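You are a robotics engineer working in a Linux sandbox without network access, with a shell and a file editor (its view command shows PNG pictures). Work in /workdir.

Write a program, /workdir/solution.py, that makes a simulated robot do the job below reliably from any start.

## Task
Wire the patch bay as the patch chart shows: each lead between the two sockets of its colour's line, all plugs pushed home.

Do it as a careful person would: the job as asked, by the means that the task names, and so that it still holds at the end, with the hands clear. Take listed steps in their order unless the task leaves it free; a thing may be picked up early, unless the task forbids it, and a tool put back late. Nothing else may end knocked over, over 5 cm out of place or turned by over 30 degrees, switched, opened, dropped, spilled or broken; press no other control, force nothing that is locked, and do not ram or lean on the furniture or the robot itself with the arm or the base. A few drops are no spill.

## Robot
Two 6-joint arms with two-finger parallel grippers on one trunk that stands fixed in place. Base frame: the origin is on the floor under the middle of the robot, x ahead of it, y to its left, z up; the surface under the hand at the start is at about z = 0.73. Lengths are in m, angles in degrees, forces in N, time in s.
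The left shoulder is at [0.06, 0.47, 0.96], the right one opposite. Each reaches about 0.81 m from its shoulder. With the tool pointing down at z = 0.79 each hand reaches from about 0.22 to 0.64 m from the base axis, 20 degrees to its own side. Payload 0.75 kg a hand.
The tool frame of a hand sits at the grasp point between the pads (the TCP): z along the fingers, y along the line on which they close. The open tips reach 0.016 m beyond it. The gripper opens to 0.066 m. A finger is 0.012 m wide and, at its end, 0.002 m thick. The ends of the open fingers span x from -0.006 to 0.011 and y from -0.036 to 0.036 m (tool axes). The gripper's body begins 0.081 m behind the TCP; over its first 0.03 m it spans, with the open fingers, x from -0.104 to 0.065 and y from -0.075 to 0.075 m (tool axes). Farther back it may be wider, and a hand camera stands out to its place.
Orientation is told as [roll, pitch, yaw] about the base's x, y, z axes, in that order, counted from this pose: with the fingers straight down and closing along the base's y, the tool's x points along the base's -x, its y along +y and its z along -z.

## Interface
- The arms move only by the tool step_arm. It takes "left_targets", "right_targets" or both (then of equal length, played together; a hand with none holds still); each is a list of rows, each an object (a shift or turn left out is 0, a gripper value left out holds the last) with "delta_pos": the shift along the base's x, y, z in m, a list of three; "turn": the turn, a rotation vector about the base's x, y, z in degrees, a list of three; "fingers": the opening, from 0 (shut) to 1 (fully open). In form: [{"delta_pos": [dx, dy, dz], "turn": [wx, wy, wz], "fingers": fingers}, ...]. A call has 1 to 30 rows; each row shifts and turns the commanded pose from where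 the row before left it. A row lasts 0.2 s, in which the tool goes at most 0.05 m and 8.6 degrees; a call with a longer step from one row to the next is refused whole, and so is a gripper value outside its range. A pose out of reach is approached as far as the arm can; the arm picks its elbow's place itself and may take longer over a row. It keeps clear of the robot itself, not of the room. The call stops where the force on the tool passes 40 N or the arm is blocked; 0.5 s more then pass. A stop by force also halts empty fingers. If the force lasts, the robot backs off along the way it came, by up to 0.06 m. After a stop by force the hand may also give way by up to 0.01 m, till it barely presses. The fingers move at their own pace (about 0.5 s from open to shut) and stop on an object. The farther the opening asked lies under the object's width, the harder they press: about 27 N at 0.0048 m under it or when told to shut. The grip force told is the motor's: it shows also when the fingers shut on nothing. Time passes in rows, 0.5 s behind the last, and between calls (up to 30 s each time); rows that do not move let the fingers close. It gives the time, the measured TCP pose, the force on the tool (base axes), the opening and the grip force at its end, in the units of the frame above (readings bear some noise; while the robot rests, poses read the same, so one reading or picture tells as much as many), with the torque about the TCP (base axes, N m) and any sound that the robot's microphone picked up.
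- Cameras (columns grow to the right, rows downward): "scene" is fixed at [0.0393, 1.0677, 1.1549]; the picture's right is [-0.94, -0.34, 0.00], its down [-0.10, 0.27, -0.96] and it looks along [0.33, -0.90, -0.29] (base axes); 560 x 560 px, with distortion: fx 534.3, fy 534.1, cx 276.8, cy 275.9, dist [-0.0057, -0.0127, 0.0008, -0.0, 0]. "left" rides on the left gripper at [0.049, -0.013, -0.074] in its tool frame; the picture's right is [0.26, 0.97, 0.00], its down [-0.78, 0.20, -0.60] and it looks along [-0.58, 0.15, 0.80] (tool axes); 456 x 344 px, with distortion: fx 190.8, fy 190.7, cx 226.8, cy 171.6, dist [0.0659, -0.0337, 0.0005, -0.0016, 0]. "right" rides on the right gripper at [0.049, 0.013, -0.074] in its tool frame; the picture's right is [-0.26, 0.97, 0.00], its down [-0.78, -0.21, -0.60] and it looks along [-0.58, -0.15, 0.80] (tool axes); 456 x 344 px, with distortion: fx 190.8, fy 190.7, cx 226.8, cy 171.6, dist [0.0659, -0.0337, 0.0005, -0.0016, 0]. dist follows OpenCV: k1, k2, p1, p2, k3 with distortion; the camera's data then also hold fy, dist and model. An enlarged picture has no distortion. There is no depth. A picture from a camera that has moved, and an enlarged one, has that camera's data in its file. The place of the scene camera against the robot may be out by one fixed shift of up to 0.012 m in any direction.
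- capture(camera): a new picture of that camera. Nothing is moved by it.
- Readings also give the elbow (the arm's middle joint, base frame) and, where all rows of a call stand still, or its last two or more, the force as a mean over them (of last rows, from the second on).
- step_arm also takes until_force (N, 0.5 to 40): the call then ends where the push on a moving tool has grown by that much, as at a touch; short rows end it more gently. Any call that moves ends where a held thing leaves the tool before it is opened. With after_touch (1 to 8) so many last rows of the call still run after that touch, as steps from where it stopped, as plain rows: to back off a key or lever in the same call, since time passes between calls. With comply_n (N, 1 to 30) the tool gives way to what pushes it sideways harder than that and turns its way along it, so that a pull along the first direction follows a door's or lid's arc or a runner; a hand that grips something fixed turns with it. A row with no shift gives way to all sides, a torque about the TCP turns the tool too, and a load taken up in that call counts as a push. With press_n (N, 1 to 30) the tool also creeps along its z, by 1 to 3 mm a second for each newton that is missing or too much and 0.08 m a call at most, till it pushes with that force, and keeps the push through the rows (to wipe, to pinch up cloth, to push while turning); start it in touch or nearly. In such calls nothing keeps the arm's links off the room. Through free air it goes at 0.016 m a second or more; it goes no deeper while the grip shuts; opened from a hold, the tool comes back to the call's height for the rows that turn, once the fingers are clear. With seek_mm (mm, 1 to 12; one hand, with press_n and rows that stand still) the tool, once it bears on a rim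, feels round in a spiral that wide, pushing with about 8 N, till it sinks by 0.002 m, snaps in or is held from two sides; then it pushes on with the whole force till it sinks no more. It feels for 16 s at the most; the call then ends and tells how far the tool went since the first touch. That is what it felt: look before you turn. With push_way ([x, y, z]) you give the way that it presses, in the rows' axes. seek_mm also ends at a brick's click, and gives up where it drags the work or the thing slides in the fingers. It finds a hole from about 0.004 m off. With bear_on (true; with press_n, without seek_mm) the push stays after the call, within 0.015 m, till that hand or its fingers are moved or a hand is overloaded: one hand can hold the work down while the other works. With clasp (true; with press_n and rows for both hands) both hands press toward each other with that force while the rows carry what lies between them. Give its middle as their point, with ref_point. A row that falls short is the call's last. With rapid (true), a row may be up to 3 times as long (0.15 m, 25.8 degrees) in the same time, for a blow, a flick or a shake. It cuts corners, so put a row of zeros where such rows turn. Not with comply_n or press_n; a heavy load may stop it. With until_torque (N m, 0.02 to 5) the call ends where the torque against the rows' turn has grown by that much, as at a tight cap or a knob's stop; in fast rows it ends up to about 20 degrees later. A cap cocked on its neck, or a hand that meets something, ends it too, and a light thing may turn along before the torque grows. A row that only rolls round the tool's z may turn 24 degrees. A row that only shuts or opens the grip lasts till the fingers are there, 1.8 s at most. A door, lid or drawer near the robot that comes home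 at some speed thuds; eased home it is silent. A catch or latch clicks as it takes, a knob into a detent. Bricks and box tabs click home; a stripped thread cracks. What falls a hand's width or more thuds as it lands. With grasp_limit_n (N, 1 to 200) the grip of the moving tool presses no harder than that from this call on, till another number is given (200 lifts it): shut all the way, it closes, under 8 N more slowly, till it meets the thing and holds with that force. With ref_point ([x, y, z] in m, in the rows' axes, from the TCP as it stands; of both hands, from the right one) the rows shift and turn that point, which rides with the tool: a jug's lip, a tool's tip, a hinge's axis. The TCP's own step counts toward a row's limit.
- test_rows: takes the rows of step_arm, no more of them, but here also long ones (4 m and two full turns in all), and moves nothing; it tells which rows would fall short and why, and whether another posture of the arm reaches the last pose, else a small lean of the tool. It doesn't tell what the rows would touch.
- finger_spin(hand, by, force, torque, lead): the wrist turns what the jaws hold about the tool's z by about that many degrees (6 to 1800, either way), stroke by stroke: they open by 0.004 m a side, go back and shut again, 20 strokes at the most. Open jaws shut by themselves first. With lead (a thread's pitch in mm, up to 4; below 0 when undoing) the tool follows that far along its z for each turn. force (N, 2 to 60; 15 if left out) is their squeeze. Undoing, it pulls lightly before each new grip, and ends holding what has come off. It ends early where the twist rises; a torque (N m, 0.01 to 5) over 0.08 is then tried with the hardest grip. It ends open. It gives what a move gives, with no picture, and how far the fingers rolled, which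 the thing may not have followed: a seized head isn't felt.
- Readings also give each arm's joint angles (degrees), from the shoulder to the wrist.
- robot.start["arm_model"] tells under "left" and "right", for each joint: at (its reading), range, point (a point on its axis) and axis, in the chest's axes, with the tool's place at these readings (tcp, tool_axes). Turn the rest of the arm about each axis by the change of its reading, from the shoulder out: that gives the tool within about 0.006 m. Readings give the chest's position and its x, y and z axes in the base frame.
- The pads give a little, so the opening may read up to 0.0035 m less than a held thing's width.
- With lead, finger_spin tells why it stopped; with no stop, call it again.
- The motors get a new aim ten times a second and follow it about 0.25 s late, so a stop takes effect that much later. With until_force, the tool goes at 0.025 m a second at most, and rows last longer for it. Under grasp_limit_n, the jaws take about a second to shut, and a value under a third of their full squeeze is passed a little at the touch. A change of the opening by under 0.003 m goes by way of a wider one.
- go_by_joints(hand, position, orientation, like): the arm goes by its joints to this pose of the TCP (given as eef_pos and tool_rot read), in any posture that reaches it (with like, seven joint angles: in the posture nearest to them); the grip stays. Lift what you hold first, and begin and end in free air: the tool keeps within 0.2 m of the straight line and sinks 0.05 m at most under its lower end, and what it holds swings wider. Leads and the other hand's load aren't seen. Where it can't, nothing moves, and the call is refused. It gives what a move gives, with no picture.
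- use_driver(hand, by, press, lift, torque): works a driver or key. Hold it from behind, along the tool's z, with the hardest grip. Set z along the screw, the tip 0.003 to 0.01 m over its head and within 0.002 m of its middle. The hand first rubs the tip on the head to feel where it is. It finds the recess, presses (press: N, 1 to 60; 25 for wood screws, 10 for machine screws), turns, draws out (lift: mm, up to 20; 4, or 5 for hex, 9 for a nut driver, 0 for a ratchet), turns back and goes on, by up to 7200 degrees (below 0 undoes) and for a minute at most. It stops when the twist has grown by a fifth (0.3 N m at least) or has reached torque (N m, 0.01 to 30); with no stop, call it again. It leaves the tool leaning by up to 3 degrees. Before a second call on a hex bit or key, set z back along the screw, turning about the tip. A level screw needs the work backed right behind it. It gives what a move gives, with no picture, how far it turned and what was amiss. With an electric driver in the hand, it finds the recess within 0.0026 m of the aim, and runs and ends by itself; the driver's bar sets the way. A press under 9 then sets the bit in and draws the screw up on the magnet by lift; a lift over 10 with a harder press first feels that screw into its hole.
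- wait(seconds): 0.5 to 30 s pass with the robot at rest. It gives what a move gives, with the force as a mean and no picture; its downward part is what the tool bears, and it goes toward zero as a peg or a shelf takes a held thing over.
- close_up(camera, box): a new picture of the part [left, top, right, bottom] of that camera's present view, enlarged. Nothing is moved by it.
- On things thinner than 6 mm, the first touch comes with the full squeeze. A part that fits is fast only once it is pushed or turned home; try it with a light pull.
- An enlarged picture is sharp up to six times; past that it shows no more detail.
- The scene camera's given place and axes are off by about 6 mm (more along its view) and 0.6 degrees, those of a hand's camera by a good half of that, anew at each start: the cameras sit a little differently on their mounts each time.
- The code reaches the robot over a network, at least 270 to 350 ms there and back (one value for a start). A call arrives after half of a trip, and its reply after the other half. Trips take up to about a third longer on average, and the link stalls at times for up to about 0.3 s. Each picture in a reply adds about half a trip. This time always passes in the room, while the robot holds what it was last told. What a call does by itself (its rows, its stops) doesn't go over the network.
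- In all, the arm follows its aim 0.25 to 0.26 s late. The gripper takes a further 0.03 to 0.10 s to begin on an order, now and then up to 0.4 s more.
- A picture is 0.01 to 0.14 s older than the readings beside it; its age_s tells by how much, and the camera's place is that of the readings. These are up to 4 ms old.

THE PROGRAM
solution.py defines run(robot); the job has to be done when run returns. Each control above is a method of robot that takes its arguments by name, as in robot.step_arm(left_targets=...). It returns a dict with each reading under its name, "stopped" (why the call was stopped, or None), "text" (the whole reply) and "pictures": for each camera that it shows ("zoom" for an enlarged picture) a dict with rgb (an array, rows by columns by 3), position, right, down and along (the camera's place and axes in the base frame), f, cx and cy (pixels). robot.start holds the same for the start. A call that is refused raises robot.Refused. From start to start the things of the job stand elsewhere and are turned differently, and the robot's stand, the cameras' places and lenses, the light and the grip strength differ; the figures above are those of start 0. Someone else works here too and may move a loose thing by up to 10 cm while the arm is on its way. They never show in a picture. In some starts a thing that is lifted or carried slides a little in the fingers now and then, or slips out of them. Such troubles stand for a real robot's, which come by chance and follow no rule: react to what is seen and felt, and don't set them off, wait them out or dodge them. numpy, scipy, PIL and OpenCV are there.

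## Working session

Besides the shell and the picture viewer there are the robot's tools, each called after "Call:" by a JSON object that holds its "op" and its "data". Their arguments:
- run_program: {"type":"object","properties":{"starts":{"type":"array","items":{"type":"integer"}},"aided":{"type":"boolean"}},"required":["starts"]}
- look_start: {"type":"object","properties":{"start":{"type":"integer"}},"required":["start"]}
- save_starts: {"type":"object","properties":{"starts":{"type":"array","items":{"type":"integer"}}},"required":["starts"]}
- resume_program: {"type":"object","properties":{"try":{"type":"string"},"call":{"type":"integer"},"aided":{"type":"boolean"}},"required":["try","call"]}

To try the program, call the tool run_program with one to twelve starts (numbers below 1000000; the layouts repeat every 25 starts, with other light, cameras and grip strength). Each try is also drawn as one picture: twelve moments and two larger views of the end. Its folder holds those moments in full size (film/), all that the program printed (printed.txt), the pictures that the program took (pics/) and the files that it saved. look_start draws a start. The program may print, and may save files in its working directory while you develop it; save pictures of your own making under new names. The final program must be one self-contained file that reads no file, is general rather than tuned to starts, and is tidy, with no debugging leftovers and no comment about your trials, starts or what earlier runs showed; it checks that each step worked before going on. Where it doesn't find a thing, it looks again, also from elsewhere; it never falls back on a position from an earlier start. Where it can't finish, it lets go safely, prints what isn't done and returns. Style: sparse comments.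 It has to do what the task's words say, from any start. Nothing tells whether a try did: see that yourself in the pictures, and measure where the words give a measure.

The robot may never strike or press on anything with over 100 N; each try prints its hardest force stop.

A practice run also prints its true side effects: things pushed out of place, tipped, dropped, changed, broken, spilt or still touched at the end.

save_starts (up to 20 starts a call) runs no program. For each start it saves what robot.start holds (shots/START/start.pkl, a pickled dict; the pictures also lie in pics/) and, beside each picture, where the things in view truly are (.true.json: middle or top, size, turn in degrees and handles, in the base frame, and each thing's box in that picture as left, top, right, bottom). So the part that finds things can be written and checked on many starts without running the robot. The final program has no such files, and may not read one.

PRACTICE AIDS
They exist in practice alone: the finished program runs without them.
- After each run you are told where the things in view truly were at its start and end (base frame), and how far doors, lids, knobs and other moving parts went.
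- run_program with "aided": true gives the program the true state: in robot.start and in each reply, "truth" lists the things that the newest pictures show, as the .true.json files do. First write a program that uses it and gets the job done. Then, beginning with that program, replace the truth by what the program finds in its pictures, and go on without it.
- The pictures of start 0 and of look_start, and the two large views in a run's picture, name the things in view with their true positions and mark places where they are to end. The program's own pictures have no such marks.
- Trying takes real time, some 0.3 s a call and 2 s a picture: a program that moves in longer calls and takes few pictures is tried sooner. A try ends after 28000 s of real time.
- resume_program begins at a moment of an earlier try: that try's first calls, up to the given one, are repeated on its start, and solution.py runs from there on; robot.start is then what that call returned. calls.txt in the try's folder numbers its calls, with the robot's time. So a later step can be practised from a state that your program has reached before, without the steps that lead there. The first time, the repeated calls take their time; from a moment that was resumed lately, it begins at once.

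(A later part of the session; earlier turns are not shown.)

Call:
{"op": "run_program", "data": {"starts": [43,45,48,54,62,64,66,67,72,74]}}

```text
start 43: the program ran to its end; ended at 1492 s after 781 calls; force stops 3, the hardest at 42 N; side effects: none; picture: runs/019_start43/film.png
truly, at the start (base frame, m): red patch lead middle [0.407, 0.268, 0.733]; red patch plug middle [0.445, 0.174, 0.737], turned -171.0 degrees; red patch plug middle [0.401, 0.167, 0.737], turned -171.0 degrees; yellow patch lead middle [0.297, -0.283, 0.733]; yellow patch plug middle [0.307, -0.182, 0.737], turned -18.0 degrees; yellow patch plug middle [0.348, -0.196, 0.737], turned -18.0 degrees; green patch lead middle [0.482, 0.366, 0.733]; green patch plug middle [0.519, 0.272, 0.737], turned -170.0 degrees; green patch plug middle [0.476, 0.265, 0.737], turned -170.0 degrees; blue patch lead middle [0.448, -0.295, 0.733]; blue patch plug middle [0.402, -0.204, 0.737], turned 14.0 degrees; blue patch plug middle [0.445, -0.194, 0.737], turned 14.0 degrees; orange patch lead middle [0.333, 0.24, 0.733]; orange patch plug middle [0.357, 0.142, 0.737], turned -179.0 degrees; orange patch plug middle [0.313, 0.141, 0.737], turned -179.0 degrees; white patch lead middle [0.276, 0.11, 0.733]
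truly, at the end (base frame, m): red patch lead middle [0.363, 0.071, 0.774]; red patch plug middle [0.457, 0.109, 0.806], turned -86.0 degrees; red patch plug middle [0.462, 0.043, 0.766], turned -86.0 degrees; yellow patch lead middle [0.365, 0.085, 0.775]; yellow patch plug middle [0.459, 0.076, 0.806], turned -86.0 degrees; yellow patch plug middle [0.457, 0.109, 0.766], turned -86.0 degrees; green patch lead middle [0.368, 0.005, 0.775]; green patch plug middle [0.462, 0.043, 0.806], turned -86.0 degrees; green patch plug middle [0.467, -0.022, 0.766], turned -86.0 degrees; blue patch lead middle [0.371, 0.036, 0.774]; blue patch plug middle [0.462, 0.011, 0.806], turned -87.0 degrees; blue patch plug middle [0.46, 0.076, 0.766], turned -85.0 degrees; orange patch lead middle [0.379, -0.079, 0.776]; orange patch plug middle [0.474, -0.121, 0.766], turned -87.0 degrees; orange patch plug middle [0.467, -0.023, 0.806], turned -86.0 degrees; white patch lead middle [0.371, -0.031, 0.772]
Not done: green to socket 5 of the lower row

start 45: the program ran to its end; ended at 1356 s after 763 calls; force stops 0; side effects: none; picture: runs/019_start45/film.png
truly, at the start (base frame, m): red patch lead middle [0.452, 0.362, 0.737]; red patch plug middle [0.454, 0.265, 0.738], turned 8.0 degrees; red patch plug middle [0.385, 0.299, 0.737], turned -53.0 degrees; yellow patch lead middle [0.331, -0.328, 0.733]; yellow patch plug middle [0.314, -0.227, 0.737], turned -1.0 degrees; yellow patch plug middle [0.356, -0.231, 0.737], turned -2.0 degrees; green patch lead middle [0.42, 0.219, 0.733]; green patch plug middle [0.412, 0.155, 0.737], turned -163.0 degrees; green patch plug middle [0.37, 0.142, 0.737], turned -163.0 degrees; blue patch lead middle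 [0.434, -0.309, 0.737]; blue patch plug middle [0.421, -0.213, 0.737], turned -166.0 degrees; blue patch plug middle [0.463, -0.22, 0.739], turned 155.0 degrees; orange patch lead middle [0.341, 0.341, 0.733]; orange patch plug middle [0.34, 0.239, 0.737], turned 168.0 degrees; orange patch plug middle [0.297, 0.25, 0.737], turned 166.0 degrees; white patch lead middle [0.353, 0.001, 0.733]
truly, at the end (base frame, m): red patch lead middle [0.402, 0.099, 0.763]; red patch plug middle [0.482, 0.059, 0.766], turned 89.0 degrees; red patch plug middle [0.483, 0.125, 0.806], turned 89.0 degrees; yellow patch lead middle [0.39, 0.108, 0.771]; yellow patch plug middle [0.483, 0.092, 0.806], turned -91.0 degrees; yellow patch plug middle [0.483, 0.125, 0.766], turned -91.0 degrees; green patch lead middle [0.399, 0.061, 0.774]; green patch plug middle [0.482, 0.059, 0.806], turned -91.0 degrees; green patch plug middle [0.481, -0.007, 0.766], turned -91.0 degrees; blue patch lead middle [0.392, 0.058, 0.777]; blue patch plug middle [0.483, 0.092, 0.766], turned 89.0 degrees; blue patch plug middle [0.481, 0.026, 0.806], turned 89.0 degrees; orange patch lead middle [0.395, -0.052, 0.773]; orange patch plug middle [0.479, -0.106, 0.766], turned -91.0 degrees; orange patch plug middle [0.481, -0.007, 0.806], turned -91.0 degrees; white patch lead middle [0.389, -0.009, 0.762]

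start 48: the program ran to its end; ended at 1490 s after 788 calls; force stops 1, the hardest at 40 N; side effects: none; picture: runs/019_start48/film.png
truly, at the start (base frame, m): red patch lead middle [0.37, 0.305, 0.733]; red patch plug middle [0.394, 0.207, 0.737], turned -179.0 degrees; red patch plug middle [0.35, 0.206, 0.737], turned -179.0 degrees; yellow patch lead middle [0.3, -0.322, 0.733]; yellow patch plug middle [0.273, -0.224, 0.737], turned 3.0 degrees; yellow patch plug middle [0.317, -0.222, 0.737], turned 3.0 degrees; green patch lead middle [0.455, 0.289, 0.733]; green patch plug middle [0.477, 0.19, 0.737], turned 180.0 degrees; green patch plug middle [0.433, 0.19, 0.737], turned -180.0 degrees; blue patch lead middle [0.361, -0.387, 0.733]; blue patch plug middle [0.354, -0.286, 0.737], turned -9.0 degrees; blue patch plug middle [0.398, -0.293, 0.737], turned -8.0 degrees; orange patch lead middle [0.375, 0.181, 0.738]; orange patch plug middle [0.411, 0.083, 0.737], turned 169.0 degrees; orange patch plug middle [0.367, 0.091, 0.737], turned 169.0 degrees; white patch lead middle [0.35, 0.048, 0.733]
truly, at the end (base frame, m): red patch lead middle [0.353, 0.048, 0.774]; red patch plug middle [0.45, 0.08, 0.806], turned -90.0 degrees; red patch plug middle [0.45, 0.014, 0.766], turned -90.0 degrees; yellow patch lead middle [0.356, 0.06, 0.774]; yellow patch plug middle [0.45, 0.047, 0.806], turned -90.0 degrees; yellow patch plug middle [0.45, 0.08, 0.766], turned -89.0 degrees; green patch lead middle [0.354, -0.017, 0.773]; green patch plug middle [0.45, 0.014, 0.806], turned -90.0 degrees; green patch plug middle [0.45, -0.052, 0.766], turned -90.0 degrees; blue patch lead middle [0.36, 0.012, 0.773]; blue patch plug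 middle [0.45, -0.019, 0.806], turned -90.0 degrees; blue patch plug middle [0.45, 0.047, 0.766], turned -89.0 degrees; orange patch lead middle [0.37, -0.12, 0.805]; orange patch plug middle [0.451, -0.151, 0.766], turned -90.0 degrees; orange patch plug middle [0.45, -0.052, 0.806], turned -90.0 degrees; white patch lead middle [0.362, -0.076, 0.768]

start 54: the program ran to its end; ended at 1470 s after 797 calls; force stops 1, the hardest at 43 N; side effects: none; picture: runs/019_start54/film.png
truly, at the start (base frame, m): red patch lead middle [0.387, 0.393, 0.733]; red patch plug middle [0.438, 0.305, 0.737], turned -163.0 degrees; red patch plug middle [0.396, 0.292, 0.737], turned -163.0 degrees; yellow patch lead middle [0.306, -0.303, 0.733]; yellow patch plug middle [0.299, -0.202, 0.737], turned -9.0 degrees; yellow patch plug middle [0.343, -0.208, 0.737], turned -9.0 degrees; green patch lead middle [0.501, 0.377, 0.733]; green patch plug middle [0.522, 0.278, 0.737], turned 180.0 degrees; green patch plug middle [0.479, 0.278, 0.737], turned -180.0 degrees; blue patch lead middle [0.403, -0.229, 0.733]; blue patch plug middle [0.39, -0.129, 0.737], turned -5.0 degrees; blue patch plug middle [0.433, -0.132, 0.737], turned -5.0 degrees; orange patch lead middle [0.293, 0.373, 0.733]; orange patch plug middle [0.346, 0.287, 0.737], turned -161.0 degrees; orange patch plug middle [0.304, 0.272, 0.737], turned -161.0 degrees; white patch lead middle [0.363, 0.227, 0.733]
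truly, at the end (base frame, m): red patch lead middle [0.396, 0.153, 0.773]; red patch plug middle [0.494, 0.18, 0.806], turned -92.0 degrees; red patch plug middle [0.491, 0.114, 0.766], turned -92.0 degrees; yellow patch lead middle [0.4, 0.168, 0.773]; yellow patch plug middle [0.492, 0.147, 0.806], turned -93.0 degrees; yellow patch plug middle [0.494, 0.18, 0.766], turned -92.0 degrees; green patch lead middle [0.394, 0.088, 0.77]; green patch plug middle [0.49, 0.114, 0.806], turned -92.0 degrees; green patch plug middle [0.488, 0.048, 0.766], turned -92.0 degrees; blue patch lead middle [0.401, 0.115, 0.773]; blue patch plug middle [0.49, 0.081, 0.806], turned -93.0 degrees; blue patch plug middle [0.492, 0.147, 0.766], turned -92.0 degrees; orange patch lead middle [0.4, 0.005, 0.776]; orange patch plug middle [0.484, -0.051, 0.766], turned -93.0 degrees; orange patch plug middle [0.488, 0.048, 0.806], turned -92.0 degrees; white patch lead middle [0.393, 0.048, 0.769]

start 62: the program ran to its end; ended at 1457 s after 766 calls; force stops 0; side effects: none; picture: runs/019_start62/film.png
truly, at the start (base frame, m): red patch lead middle [0.4, 0.376, 0.733]; red patch plug middle [0.434, 0.281, 0.737], turned -174.0 degrees; red patch plug middle [0.39, 0.276, 0.737], turned -173.0 degrees; yellow patch lead middle [0.314, -0.285, 0.733]; yellow patch plug middle [0.286, -0.188, 0.737], turned 4.0 degrees; yellow patch plug middle [0.329, -0.185, 0.737], turned 4.0 degrees; green patch lead middle [0.411, 0.23, 0.733]; green patch plug middle [0.416, 0.162, 0.737], turned -155.0 degrees; green patch plug middle [0.377, 0.144, 0.737], turned -155.0 degrees; blue patch lead middle [0.403, -0.342, 0.735]; blue patch plug middle [0.392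, -0.239, 0.737], turned -4.0 degrees; blue patch plug middle [0.433, -0.247, 0.737], turned -6.0 degrees; orange patch lead middle [0.304, 0.31, 0.733]; orange patch plug middle [0.324, 0.21, 0.737], turned 179.0 degrees; orange patch plug middle [0.28, 0.211, 0.737], turned 179.0 degrees; white patch lead middle [0.441, -0.043, 0.733]
truly, at the end (base frame, m): red patch lead middle [0.386, 0.075, 0.777]; red patch plug middle [0.479, 0.128, 0.806], turned -92.0 degrees; red patch plug middle [0.476, 0.062, 0.766], turned -92.0 degrees; yellow patch lead middle [0.386, 0.104, 0.777]; yellow patch plug middle [0.477, 0.095, 0.806], turned -93.0 degrees; yellow patch plug middle [0.479, 0.128, 0.766], turned -93.0 degrees; green patch lead middle [0.405, 0.074, 0.78]; green patch plug middle [0.476, 0.062, 0.806], turned -92.0 degrees; green patch plug middle [0.472, -0.004, 0.766], turned -93.0 degrees; blue patch lead middle [0.388, 0.056, 0.779]; blue patch plug middle [0.474, 0.029, 0.806], turned -93.0 degrees; blue patch plug middle [0.477, 0.095, 0.766], turned -93.0 degrees; orange patch lead middle [0.385, -0.046, 0.774]; orange patch plug middle [0.467, -0.103, 0.766], turned -93.0 degrees; orange patch plug middle [0.472, -0.004, 0.806], turned -93.0 degrees; white patch lead middle [0.377, -0.007, 0.771]

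start 64: the program ran to its end; ended at 1302 s after 696 calls; force stops 2, the hardest at 40 N; side effects: none; picture: runs/019_start64/film.png
truly, at the start (base frame, m): red patch lead middle [0.371, 0.373, 0.733]; red patch plug middle [0.387, 0.273, 0.737], turned 176.0 degrees; red patch plug middle [0.343, 0.276, 0.737], turned 176.0 degrees; yellow patch lead middle [0.265, -0.274, 0.733]; yellow patch plug middle [0.264, -0.173, 0.737], turned -12.0 degrees; yellow patch plug middle [0.307, -0.182, 0.737], turned -12.0 degrees; green patch lead middle [0.451, 0.382, 0.733]; green patch plug middle [0.47, 0.283, 0.737], turned 179.0 degrees; green patch plug middle [0.427, 0.284, 0.737], turned 179.0 degrees; blue patch lead middle [0.365, -0.243, 0.733]; blue patch plug middle [0.351, -0.143, 0.737], turned -5.0 degrees; blue patch plug middle [0.395, -0.146, 0.737], turned -5.0 degrees; orange patch lead middle [0.283, 0.38, 0.733]; orange patch plug middle [0.294, 0.279, 0.737], turned 174.0 degrees; orange patch plug middle [0.25, 0.284, 0.737], turned 174.0 degrees; white patch lead middle [0.371, 0.197, 0.733]
truly, at the end (base frame, m): red patch lead middle [0.341, 0.154, 0.772]; red patch plug middle [0.439, 0.177, 0.806], turned -94.0 degrees; red patch plug middle [0.434, 0.111, 0.766], turned -94.0 degrees; yellow patch lead middle [0.345, 0.168, 0.772]; yellow patch plug middle [0.437, 0.144, 0.806], turned -94.0 degrees; yellow patch plug middle [0.439, 0.177, 0.766], turned -94.0 degrees; green patch lead middle [0.337, 0.088, 0.773]; green patch plug middle [0.435, 0.111, 0.806], turned -94.0 degrees; green patch plug middle [0.43, 0.045, 0.766], turned -94.0 degrees; blue patch lead middle [0.344, 0.118, 0.773]; blue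 patch plug middle [0.431, 0.079, 0.806], turned -94.0 degrees; blue patch plug middle [0.437, 0.144, 0.766], turned -93.0 degrees; orange patch lead middle [0.341, 0.006, 0.775]; orange patch plug middle [0.423, -0.053, 0.766], turned -94.0 degrees; orange patch plug middle [0.43, 0.045, 0.806], turned -94.0 degrees; white patch lead middle [0.335, 0.051, 0.771]

start 66: the program ran to its end; ended at 1995 s after 1090 calls; force stops 3, the hardest at 41 N; side effects: none; picture: runs/019_start66/film.png
truly, at the start (base frame, m): red patch lead middle [0.37, 0.234, 0.733]; red patch plug middle [0.401, 0.137, 0.737], turned -177.0 degrees; red patch plug middle [0.334, 0.133, 0.737], turned 172.0 degrees; yellow patch lead middle [0.246, -0.361, 0.733]; yellow patch plug middle [0.244, -0.259, 0.737], turned -11.0 degrees; yellow patch plug middle [0.291, -0.27, 0.737], turned -14.0 degrees; green patch lead middle [0.455, 0.289, 0.733]; green patch plug middle [0.477, 0.19, 0.737], turned 180.0 degrees; green patch plug middle [0.433, 0.19, 0.737], turned -180.0 degrees; blue patch lead middle [0.32, -0.32, 0.733]; blue patch plug middle [0.344, -0.222, 0.737], turned -27.0 degrees; blue patch plug middle [0.383, -0.242, 0.737], turned -26.0 degrees; orange patch lead middle [0.223, 0.2, 0.733]; orange patch plug middle [0.293, 0.128, 0.737], turned -148.0 degrees; orange patch plug middle [0.256, 0.104, 0.737], turned -148.0 degrees; white patch lead middle [0.391, 0.117, 0.733]
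truly, at the end (base frame, m): red patch lead middle [0.354, 0.05, 0.773]; red patch plug middle [0.45, 0.081, 0.806], turned -90.0 degrees; red patch plug middle [0.45, 0.015, 0.766], turned -90.0 degrees; yellow patch lead middle [0.357, 0.061, 0.773]; yellow patch plug middle [0.45, 0.048, 0.806], turned -90.0 degrees; yellow patch plug middle [0.45, 0.08, 0.766], turned -90.0 degrees; green patch lead middle [0.355, -0.015, 0.77]; green patch plug middle [0.45, 0.015, 0.806], turned -90.0 degrees; green patch plug middle [0.45, -0.051, 0.766], turned -90.0 degrees; blue patch lead middle [0.36, 0.014, 0.773]; blue patch plug middle [0.45, -0.018, 0.806], turned -90.0 degrees; blue patch plug middle [0.45, 0.047, 0.766], turned -90.0 degrees; orange patch lead middle [0.364, -0.096, 0.773]; orange patch plug middle [0.45, -0.15, 0.766], turned -91.0 degrees; orange patch plug middle [0.45, -0.051, 0.806], turned -90.0 degrees; white patch lead middle [0.354, -0.055, 0.77]
truly, parts that move: bass guitar volume knob turns from 0 (shut) to 240 (open) degrees: 240 at the start, 240 to 240 on the way, 240 at the end; electric guitar tuner button slides from 0 (shut) to 3 (open) mm: -0 at the start, -0 to -0 on the way, -0 at the end; bass guitar pickup switch turns from -7 (shut) to 7 (open) degrees: -7 at the start, -7 to -7 on the way, -7 at the end; bass guitar tuner button slides from 0 (shut) to 3 (open) mm: -0 at the start, -0 to -0 on the way, -0 at the end; electric guitar pickup switch turns from -7 (shut) to 7 (open) degrees: -7 at the start, -7 to -7 on the way, -7 at the end; bass guitar tone knob turns from 0 (shut) to 240 (open) degrees: 120 at the start, 120 to 120 on the way, 120 at the end

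start 67: the program ran to its end; ended at 1475 s after 779 calls; force stops 0; side effects: none; picture: runs/019_start67/film.png
truly, at the start (base frame, m): red patch lead middle [0.395, 0.348, 0.733]; red patch plug middle [0.392, 0.239, 0.737], turned 171.0 degrees; red patch plug middle [0.347, 0.267, 0.737], turned 164.0 degrees; yellow patch lead middle [0.267, -0.277, 0.733]; yellow patch plug middle [0.26, -0.176, 0.737], turned -9.0 degrees; yellow patch plug middle [0.303, -0.182, 0.737], turned -9.0 degrees; green patch lead middle [0.417, 0.207, 0.733]; green patch plug middle [0.373, 0.119, 0.737], turned 145.0 degrees; green patch plug middle [0.337, 0.143, 0.737], turned 145.0 degrees; blue patch lead middle [0.368, -0.294, 0.733]; blue patch plug middle [0.34, -0.196, 0.737], turned 3.0 degrees; blue patch plug middle [0.384, -0.194, 0.737], turned 3.0 degrees; orange patch lead middle [0.273, 0.329, 0.733]; orange patch plug middle [0.281, 0.23, 0.737], turned 174.0 degrees; orange patch plug middle [0.246, 0.232, 0.737], turned 176.0 degrees; white patch lead middle [0.361, 0.052, 0.733]
truly, at the end (base frame, m): red patch lead middle [0.353, 0.1, 0.772]; red patch plug middle [0.449, 0.131, 0.806], turned -90.0 degrees; red patch plug middle [0.45, 0.065, 0.766], turned -90.0 degrees; yellow patch lead middle [0.357, 0.113, 0.773]; yellow patch plug middle [0.45, 0.098, 0.806], turned -90.0 degrees; yellow patch plug middle [0.45, 0.13, 0.766], turned -90.0 degrees; green patch lead middle [0.356, 0.042, 0.771]; green patch plug middle [0.45, 0.065, 0.806], turned -90.0 degrees; green patch plug middle [0.45, -0.001, 0.766], turned -90.0 degrees; blue patch lead middle [0.36, 0.063, 0.771]; blue patch plug middle [0.45, 0.032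, 0.806], turned -91.0 degrees; blue patch plug middle [0.45, 0.097, 0.766], turned -90.0 degrees; orange patch lead middle [0.364, -0.048, 0.774]; orange patch plug middle [0.449, -0.1, 0.766], turned -91.0 degrees; orange patch plug middle [0.45, -0.001, 0.806], turned -90.0 degrees; white patch lead middle [0.354, -0.002, 0.769]

start 72: the program ran to its end; ended at 1566 s after 819 calls; force stops 0; side effects: none; picture: runs/019_start72/film.png
truly, at the start (base frame, m): red patch lead middle [0.411, 0.249, 0.733]; red patch plug middle [0.431, 0.15, 0.737], turned 179.0 degrees; red patch plug middle [0.387, 0.151, 0.737], turned 179.0 degrees; yellow patch lead middle [0.364, -0.443, 0.735]; yellow patch plug middle [0.306, -0.358, 0.737], turned 23.0 degrees; yellow patch plug middle [0.349, -0.345, 0.737], turned 21.0 degrees; green patch lead middle [0.502, 0.233, 0.733]; green patch plug middle [0.513, 0.133, 0.737], turned 174.0 degrees; green patch plug middle [0.469, 0.138, 0.737], turned 174.0 degrees; blue patch lead middle [0.395, -0.441, 0.734]; blue patch plug middle [0.396, -0.341, 0.737], turned -14.0 degrees; blue patch plug middle [0.439, -0.349, 0.737], turned -14.0 degrees; orange patch lead middle [0.299, 0.247, 0.733]; orange patch plug middle [0.33, 0.151, 0.737], turned -174.0 degrees; orange patch plug middle [0.287, 0.146, 0.737], turned -174.0 degrees; white patch lead middle [0.358, 0.008, 0.733]
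truly, at the end (base frame, m): red patch lead middle [0.389, 0.005, 0.776]; red patch plug middle [0.488, 0.028, 0.806], turned -95.0 degrees; red patch plug middle [0.483, -0.037, 0.766], turned -95.0 degrees; yellow patch lead middle [0.393, 0.016, 0.775]; yellow patch plug middle [0.486, -0.004, 0.806], turned -95.0 degrees; yellow patch plug middle [0.488, 0.028, 0.766], turned -94.0 degrees; green patch lead middle [0.385, -0.059, 0.773]; green patch plug middle [0.483, -0.037, 0.806], turned -95.0 degrees; green patch plug middle [0.478, -0.103, 0.766], turned -95.0 degrees; blue patch lead middle [0.393, -0.03, 0.774]; blue patch plug middle [0.48, -0.07, 0.806], turned -95.0 degrees; blue patch plug middle [0.486, -0.005, 0.766], turned -94.0 degrees; orange patch lead middle [0.388, -0.144, 0.774]; orange patch plug middle [0.47, -0.202, 0.766], turned -95.0 degrees; orange patch plug middle [0.478, -0.103, 0.806], turned -95.0 degrees; white patch lead middle [0.383, -0.102, 0.768]

start 74: the program ran to its end; ended at 2310 s after 994 calls; force stops 0; side effects: none; picture: runs/019_start74/film.png
truly, at the start (base frame, m): red patch lead middle [0.395, 0.321, 0.733]; red patch plug middle [0.437, 0.229, 0.737], turned -168.0 degrees; red patch plug middle [0.394, 0.22, 0.737], turned -168.0 degrees; yellow patch lead middle [0.341, -0.328, 0.733]; yellow patch plug middle [0.323, -0.228, 0.737], turned -2.0 degrees; yellow patch plug middle [0.367, -0.23, 0.737], turned -2.0 degrees; green patch lead middle [0.49, 0.352, 0.733]; green patch plug middle [0.521, 0.256, 0.737], turned -174.0 degrees; green patch plug middle [0.477, 0.252, 0.737], turned -174.0 degrees; blue patch lead middle [0.424, -0.282, 0.733]; blue patch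 plug middle [0.404, -0.183, 0.737], turned -1.0 degrees; blue patch plug middle [0.448, -0.184, 0.737], turned -1.0 degrees; orange patch lead middle [0.295, 0.299, 0.733]; orange patch plug middle [0.329, 0.204, 0.737], turned -173.0 degrees; orange patch plug middle [0.285, 0.198, 0.737], turned -173.0 degrees; white patch lead middle [0.292, -0.019, 0.733]
truly, at the end (base frame, m): red patch lead middle [0.397, 0.111, 0.774]; red patch plug middle [0.497, 0.131, 0.806], turned -97.0 degrees; red patch plug middle [0.489, 0.065, 0.766], turned -97.0 degrees; yellow patch lead middle [0.401, 0.123, 0.774]; yellow patch plug middle [0.493, 0.098, 0.806], turned -97.0 degrees; yellow patch plug middle [0.496, 0.131, 0.766], turned -96.0 degrees; green patch lead middle [0.389, 0.044, 0.775]; green patch plug middle [0.489, 0.065, 0.806], turned -97.0 degrees; green patch plug middle [0.481, 0.0, 0.766], turned -97.0 degrees; blue patch lead middle [0.399, 0.074, 0.774]; blue patch plug middle [0.485, 0.033, 0.806], turned -97.0 degrees; blue patch plug middle [0.493, 0.098, 0.766], turned -96.0 degrees; orange patch lead middle [0.392, -0.037, 0.773]; orange patch plug middle [0.47, -0.098, 0.766], turned -97.0 degrees; orange patch plug middle [0.481, -0.001, 0.806], turned -96.0 degrees; white patch lead middle [0.388, 0.011, 0.771]
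```

```bash
cd /workdir; mkdir -p old/src_019; cp src/*.py old/src_019/; cp solution.py old/sol_019.py; python3 sumlog.py 019 43 66 74
```

```text
## runs/019_start43
  52    75 green drag to L 0 180 0 23 0 [0.235 0.53 ] -90 :
  68   111 blue lift to R 8 0 0 55 0 [ 0.15 -0.51] 90 :
  86   155 yellow drag to R 0 180 0 57 0 [ 0.05 -0.55] 91 :
 103   203 red drag to L 0 180 0 30 0 [0.145 0.49 ] -87 :
 119   235 purple trail to R 8 0 15 49 0 [ 0.235 -0.49 ] 90 :
 137   299 white lift to L 16 0 0 35 0 [0.13 0.01] 75 :
 156   348 white drag to R 4 0 15 125 0 [ 0.165 -0.49 ] 93 :
 172   386 orange lift to L 0 0 0 35 0 [ 0.06 -0.05] 60 :
 193   441 orange 7 R 11 22 0 : pc snap seat[-14. 0.] 0.96 0.87
 230   511 orange fan R 4 22 0 : SETDOWN
 249   539 yellow lift to R 21 180 15 35 0 [0.06 0.11] -60 :
 270   602 yellow 0 L 6 22 0 : pc snap seat[-16. 0.] 0.96 0.79 (covered blue by white) !white cannot be moved
 305   666 blue lift to R 13 180 15 74 0 [0.04 0.11] -45 :
 326   734 blue 1 L 6 22 0 : pc snap seat[-14.5 0. ] 0.96 0.88
 361   798 purple 5 R 23 22 0 : pc snap seat[-14.5 0.5] 0.95 0.89
 393   855 red 2 L 0 22 0 : pc snap seat[-14.5 0. ] 0.94 0.87
 425   913 white 3 R 9 22 0 : pc snap seat[-15. -0.5] 0.94 0.62
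 459   972 green 4 L 9 22 0 : p pc pc snap seat[-14. 0.] 0.97 0.86
 508  1057 green 10 L -2 22 0 : pc snap seat[-14.5 0.5] 0.97 0.86
 540  1108 white 13 R 2 22 0 : pc snap seat[-14. 0.] 0.87 0.49
 573  1161 red 8 L -3 22 0 : pc snap seat[-15. 0.5] 0.99 0.79
 606  1213 purple 15 R 1 22 0 : pc snap seat[-15. 0.] 0.96 0.83
 640  1268 blue 11 L -3 22 0 : pc STOP(stopped in row 4 (left hand): the) STOP(stopped in row 4 (left hand): the) seat[-18. 0.] 0.98 0.81
 682  1335 yellow 9 L 14 22 -10 : pc snap seat[-15.5 0.5] 0.99 0.8
 714  1386 orange 12 R 11 22 0 : pc snap seat[-14.5 0. ] 0.96 0.83 seat[-20. -1.] 0.78 0.55 STOP(stopped in row 4 (right hand): th) STOP(stopped in row 3 (right hand): th) seat[-24. -3.] 0.56 0.63 STOP(stopped in row 3 (right hand): th) seat[-12. 2.] 0.54 0.07 !green plug is not home
setbacks {'orange': 0, 'yellow': 0, 'blue': 0, 'purple': 0, 'red': 0, 'white': 0, 'green': 0, None: 1}
## runs/019_start66
  50    69 yellow drag to R 5 180 -15 38 0 [ 0.075 -0.55 ] 97 :
  66   101 green drag to L 9 0 0 38 0 [0.205 0.55 ] -80 :
  82   133 blue drag to R 0 180 0 37 0 [ 0.17 -0.49] 100 :
  98   163 red drag to L 0 180 0 25 0 [0.065 0.55 ] -71 : (covered white by red)
 114   195 red lift to L 0 180 0 120 0 [0.065 0.55 ] -75 : (covered white by red)
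 132   235 orange lift to L 28 0 15 35 0 [ 0.07 -0.07] 60 : (covered white by red)
 154   285 orange 7 R 6 22 0 : pc snap seat[-14.5 0. ] 0.97 0.85
 188   349 orange fan R 9 22 0 : SETDOWN (covered white by red)
 207   378 red lift to L 1 180 0 119 0 [0.08 0.51] -75 : (covered white by red)
 226   418 red lift to L 0 0 0 124 0 [0.07 0.53] -75 : (covered white by red)
 244   456 red lift to L 0 0 0 123 0 [0.065 0.55 ] -75 : STOP(stopped in row 5 (left hand): the) (covered white by red)
 262   494 red lift to L 0 180 0 110 0 [0.065 0.55 ] -75 : (covered white by red)
 281   533 yellow lift to R 2 0 0 36 0 [0.08 0.11] -60 : (covered white by red)
 303   593 yellow 0 L 8 22 0 : pc snap seat[-14.5 0.5] 0.95 0.8
 338   655 yellow fan L 8 22 0 : SETDOWN (covered white by red)
 356   682 red lift to L 0 180 0 122 0 [0.075 0.51 ] -75 : (covered white by red)
 374   720 red lift to L 0 180 0 125 0 [0.065 0.55 ] -75 : (covered white by red)
 392   756 red lift to L 0 0 0 117 0 [0.065 0.55 ] -75 : (covered white by red)
 411   794 red lift to L 1 0 0 118 0 [0.075 0.51 ] -75 : STOP(stopped in row 6 (left hand): the) (covered white by red)
 429   834 blue lift to R 0 0 0 45 0 [0.05 0.05] -30 : (covered white by red)
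 451   890 blue 1 L 9 22 0 : pc snap seat[-15.5 0.5] 0.99 0.81 (covered white by red)
 486   951 red drag to L 0 180 0 98 0 [0.065 0.55 ] -78 : (covered white by red)
 502   980 red lift to L 0 180 0 115 0 [0.075 0.51 ] -75 : (covered white by red)
 520  1019 red lift to L 0 180 0 117 0 [0.075 0.51 ] -75 : (covered white by red)
 538  1056 red lift to L 0 0 0 115 0 [0.075 0.51 ] -75 : (covered white by red)
 557  1093 purple 5 R 2 22 0 : pc snap seat[-14.5 0. ] 0.96 0.89 (covered white by red)
 590  1148 red drag to L 1 180 0 97 0 [0.065 0.55 ] -77 : (covered white by red)
 607  1175 red lift to L 0 0 0 117 0 [0.075 0.51 ] -75 : STOP(stopped in row 1 (left hand): the) (covered white by red)
 628  1215 red lift to L 1 0 0 115 0 [0.075 0.51 ] -75 : (covered white by red)
 647  1251 red drag to L 0 180 0 93 0 [0.065 0.55 ] -77 : (covered white by red)
 663  1279 red 2 L 4 22 -10 : p pc snap seat[-15. 0.5] 0.93 0.88
 703  1348 white lift to L 0 0 0 174 0 [ 0.1 -0.01] 60 :
 722  1393 white 3 R 5 22 0 : p pc pc snap seat[-15. 0.] 0.92 0.57
 771  1479 green 4 L 12 22 0 : p p pc snap seat[-14. 0.] 0.95 0.86
 821  1566 green 10 L 5 22 0 : pc pc snap seat[-14. 0.] 0.97 0.85
 861  1630 white 13 R 8 22 0 : pc snap seat[-16.5 0.5] 0.89 0.43
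 892  1678 red 8 L -2 22 0 : pc snap seat[-15.5 -0.5] 0.99 0.8
 925  1730 purple 15 R 7 22 0 : pc snap seat[-14.5 0. ] 0.95 0.88
 958  1781 blue 11 L 1 22 0 : p p p pc STOP(stopped in row 4 (left hand): the) snap seat[-12. -2.] 0.96 0.88
1018  1879 yellow 9 L 17 22 -10 : pc snap seat[-12.5 -0.5] 0.98 0.8
1053  1933 orange 12 R 9 22 0 : pc snap seat[-13.5 0.5] 0.97 0.79
setbacks {'orange': 0, 'yellow': 0, 'blue': 0, 'purple': 0, 'red': 0, 'white': 0, 'green': 0}
## runs/019_start74
  52    73 green drag to L 1 180 0 25 0 [0.23 0.55] -88 :
  68   106 yellow drag to R 0 0 0 12 0 [ 0.065 -0.53 ] 85 :
  85   139 red drag to L 0 0 0 21 0 [0.15 0.51] -90 :
 102   172 blue drag to R 0 0 0 41 0 [ 0.17 -0.49] 91 :
 118   205 white drag to L 17 180 0 62 80 [0.08 0.55] -97 :
 162   368 orange lift to L 2 0 0 35 0 [ 0.06 -0.05] 60 :
 211   564 orange 7 R 11 30 0 : pc snap seat[-13.5 0. ] 0.97 0.73
 277   766 yellow lift to R 13 180 15 42 0 [0.03 0.11] -45 :
 326   961 yellow 0 L 5 22 0 : pc snap seat[-13. 0.5] 0.93 0.75
 391  1136 blue lift to R 17 0 30 42 0 [0.03 0.07] -30 :
 439  1300 blue 1 L -3 22 0 : pc snap seat[-13. 0.5] 0.96 0.86
 503  1457 purple 5 R 17 22 -10 : pc snap seat[-15. 0.5] 0.98 0.84
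 567  1593 red 2 L -3 22 0 : pc snap seat[-14. 0.] 0.92 0.87
 601  1654 white 3 L 70 22 -10 : pc snap seat[-13.5 0. ] 0.93 0.62
 637  1718 green 4 L 6 22 0 : pc snap seat[-14. 0.] 0.96 0.85
 671  1777 green 10 L 0 22 0 : pc snap seat[-15.5 0. ] 0.97 0.79
 702  1825 white 13 R 15 22 0 : pc snap seat[-13.5 0. ] 0.86 0.5
 735  1877 red 8 L -4 22 0 : pc snap seat[-15.5 0. ] 0.96 0.79
 768  1928 purple 15 R 12 22 0 : pc snap seat[-14. 0.] 0.97 0.86
 801  1979 blue 11 L 1 22 0 : pc snap seat[-15.5 0.5] 0.99 0.78
 833  2029 yellow 9 L 13 22 -10 : pc snap seat[-15. 0.5] 0.98 0.74
 866  2080 orange 12 R 23 22 0 : pc pc pc pc pc pc p pc !plug did not find socket SETDOWN
 946  2227 orange 12 R 22 22 0 : pc pc pc snap seat[-14.5 0. ] 0.98 0.64
setbacks {'orange': 0, 'yellow': 0, 'blue': 0, 'purple': 0, 'red': 0, 'white': 0, 'green': 0}
```

```bash
cd /workdir; python3 sumlog.py 019 45 48 54 62 64 67 72 | grep -E "^##|!|STOP|THUD|POP|SETDOWN|setb|tight"
```

```text
## runs/019_start45
 400   758 red fan L -4 22 0 : SETDOWN
 489   922 green 10 L 11 22 -10 : SETDOWN
 542  1013 white 13 R 7 22 0 : SETDOWN
setbacks {'orange': 0, 'yellow': 0, 'blue': 0, 'purple': 0, 'red': 0, 'white': 0, 'green': 0}
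## runs/019_start48
 207   428 yellow lift to R 6 0 0 35 0 [0.05 0.09] -45 : STOP(stopped in row 1 (right hand): th)
 267   553 yellow fan L 8 22 0 : SETDOWN
setbacks {'orange': 0, 'yellow': 0, 'blue': 0, 'purple': 0, 'red': 0, 'white': 0, 'green': 0}
## runs/019_start54
  46    64 yellow drag to R 2 0 0 5 0 [ 0.065 -0.49 ] 91 : STOP(stopped in row 1 (right hand): th)
 296   598 blue 1 L 1 22 0 : pc snap seat[-14. 0.5] 0.97 0.86 !purple cannot be moved
 329   659 purple 5 R 98 22 -30 : SETDOWN
 638  1213 purple 15 R 11 22 0 : SETDOWN
setbacks {'orange': 0, 'yellow': 0, 'blue': 0, 'purple': 0, 'red': 0, 'white': 0, 'green': 0}
## runs/019_start62
 606  1192 purple 15 R 10 22 0 : SETDOWN
setbacks {'orange': 0, 'yellow': 0, 'blue': 0, 'purple': 0, 'red': 0, 'white': 0, 'green': 0}
## runs/019_start64
 155   308 orange lift to L 0 0 0 35 0 [ 0.09 -0.13] 75 : STOP(stopped in row 1 (left hand): the)
 268   546 blue lift to R 0 180 0 85 0 [ 0.08 -0.01] -60 : STOP(stopped in row 1 (right hand): th)
setbacks {'orange': 0, 'yellow': 0, 'blue': 0, 'purple': 0, 'red': 0, 'white': 0, 'green': 0}
## runs/019_start67
 269   562 yellow fan L 6 22 0 : SETDOWN
setbacks {'orange': 0, 'yellow': 0, 'blue': 0, 'purple': 0, 'red': 0, 'white': 0, 'green': 0}
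## runs/019_start72
 243   562 orange fan R 7 22 0 : SETDOWN
 528  1093 green 4 L 57 22 0 : SETDOWN
setbacks {'orange': 0, 'yellow': 0, 'blue': 0, 'purple': 0, 'red': 0, 'white': 0, 'green': 0}
```

```bash
cd /workdir; awk -F'[][ ]' '$2>=738' runs/019_start43/log.txt | cut -c1-220; ls runs/019_start43/pics | tail -22
```

```text
<run_path>.Trouble: the plug does not go home
[741 t=1434.1] follow [ 6 14] [ 0.359 -0.295  0.   ] 0.045846323921750455
[742 t=1434.1] seated orange [-14.5   0. ] 0.96 0.83
[745 t=1441.0] relocate [ 2.  0. -1.] 14.9 14.9
[745 t=1441.0] follow [ 4 14] [ 5.866 -0.224  0.   ] -2.3976120908331464
[748 t=1445.7] seated green [-20.  -1.] 0.78 0.55
[752 t=1451.3] held 0.49 [ 7.996  1.005 10.573] 25.6 0.0113
[753 t=1454.0] push 0 [18.317  2.125  4.615]
[754 t=1455.7] push 4 [18.681  1.844  4.944]
[755 t=1457.4] push 8 [19.068  1.748  4.777]
[756 t=1459.4]    step_arm stopped in row 4 (right hand): the force on the tool passed its limit at 42 N (the readings are from after the stop); the commanded pose is now the measured one []
[756 t=1459.4] push 12 [18.448  1.36   6.164]
[757 t=1461.1] unloaded [18.643  1.566  6.213]
[758 t=1461.1] held 0.6 [ 7.164  0.249 15.06 ] 22.4 0.011
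[758 t=1461.1] drive Traceback (most recent call last):
<run_path>.Trouble: the plug has slid in the fingers
[758 t=1461.1] let go 0.011 32.4
[761 t=1466.2]    step_arm stopped in row 3 (right hand): the force on the tool passed its limit at 40 N (the readings are from after the stop); the commanded pose is now the measured one []
[763 t=1466.2] seated green [-24.  -3.] 0.56 0.63
[767 t=1471.9] held 0.34 [-8.162 -1.209 14.66 ] 58.2 0.0085
[767 t=1471.9] drive Traceback (most recent call last):
<run_path>.Trouble: the plug is no longer in the fingers
[767 t=1471.9] let go 0.0085 33.0
[770 t=1477.2]    step_arm stopped in row 3 (right hand): the force on the tool passed its limit at 40 N (the readings are from after the stop); the commanded pose is now the measured one []
[772 t=1477.2] seated green [-12.   2.] 0.54 0.07
[772 t=1477.2] TROUBLE <run_path>.Trouble: the green plug is not home
[776 t=1485.5] relocate [-16.  -7.   4.] 15.4 15.4
[776 t=1485.5] follow [ 6 14] [-4.067 -5.494  0.   ] -0.5234980147074799
[781 t=1489.9] HOME [0, 1, 2, 3, 5, 7, 8, 9, 10, 11, 12, 13, 15] setbacks {'orange': 0, 'yellow': 0, 'blue': 0, 'purple': 0, 'red': 0, 'white': 0, 'green': 0, None: 1}
812_zoom.json
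812_zoom.png
816_zoom.json
816_zoom.png
817_zoom.json
817_zoom.png
821_zoom.json
821_zoom.png
825_zoom.json
825_zoom.png
826_zoom.json
826_zoom.png
830_zoom.json
830_zoom.png
832_zoom.json
832_zoom.png
833_zoom.json
833_zoom.png
834_zoom.json
834_zoom.png
835_zoom.json
835_zoom.png
```

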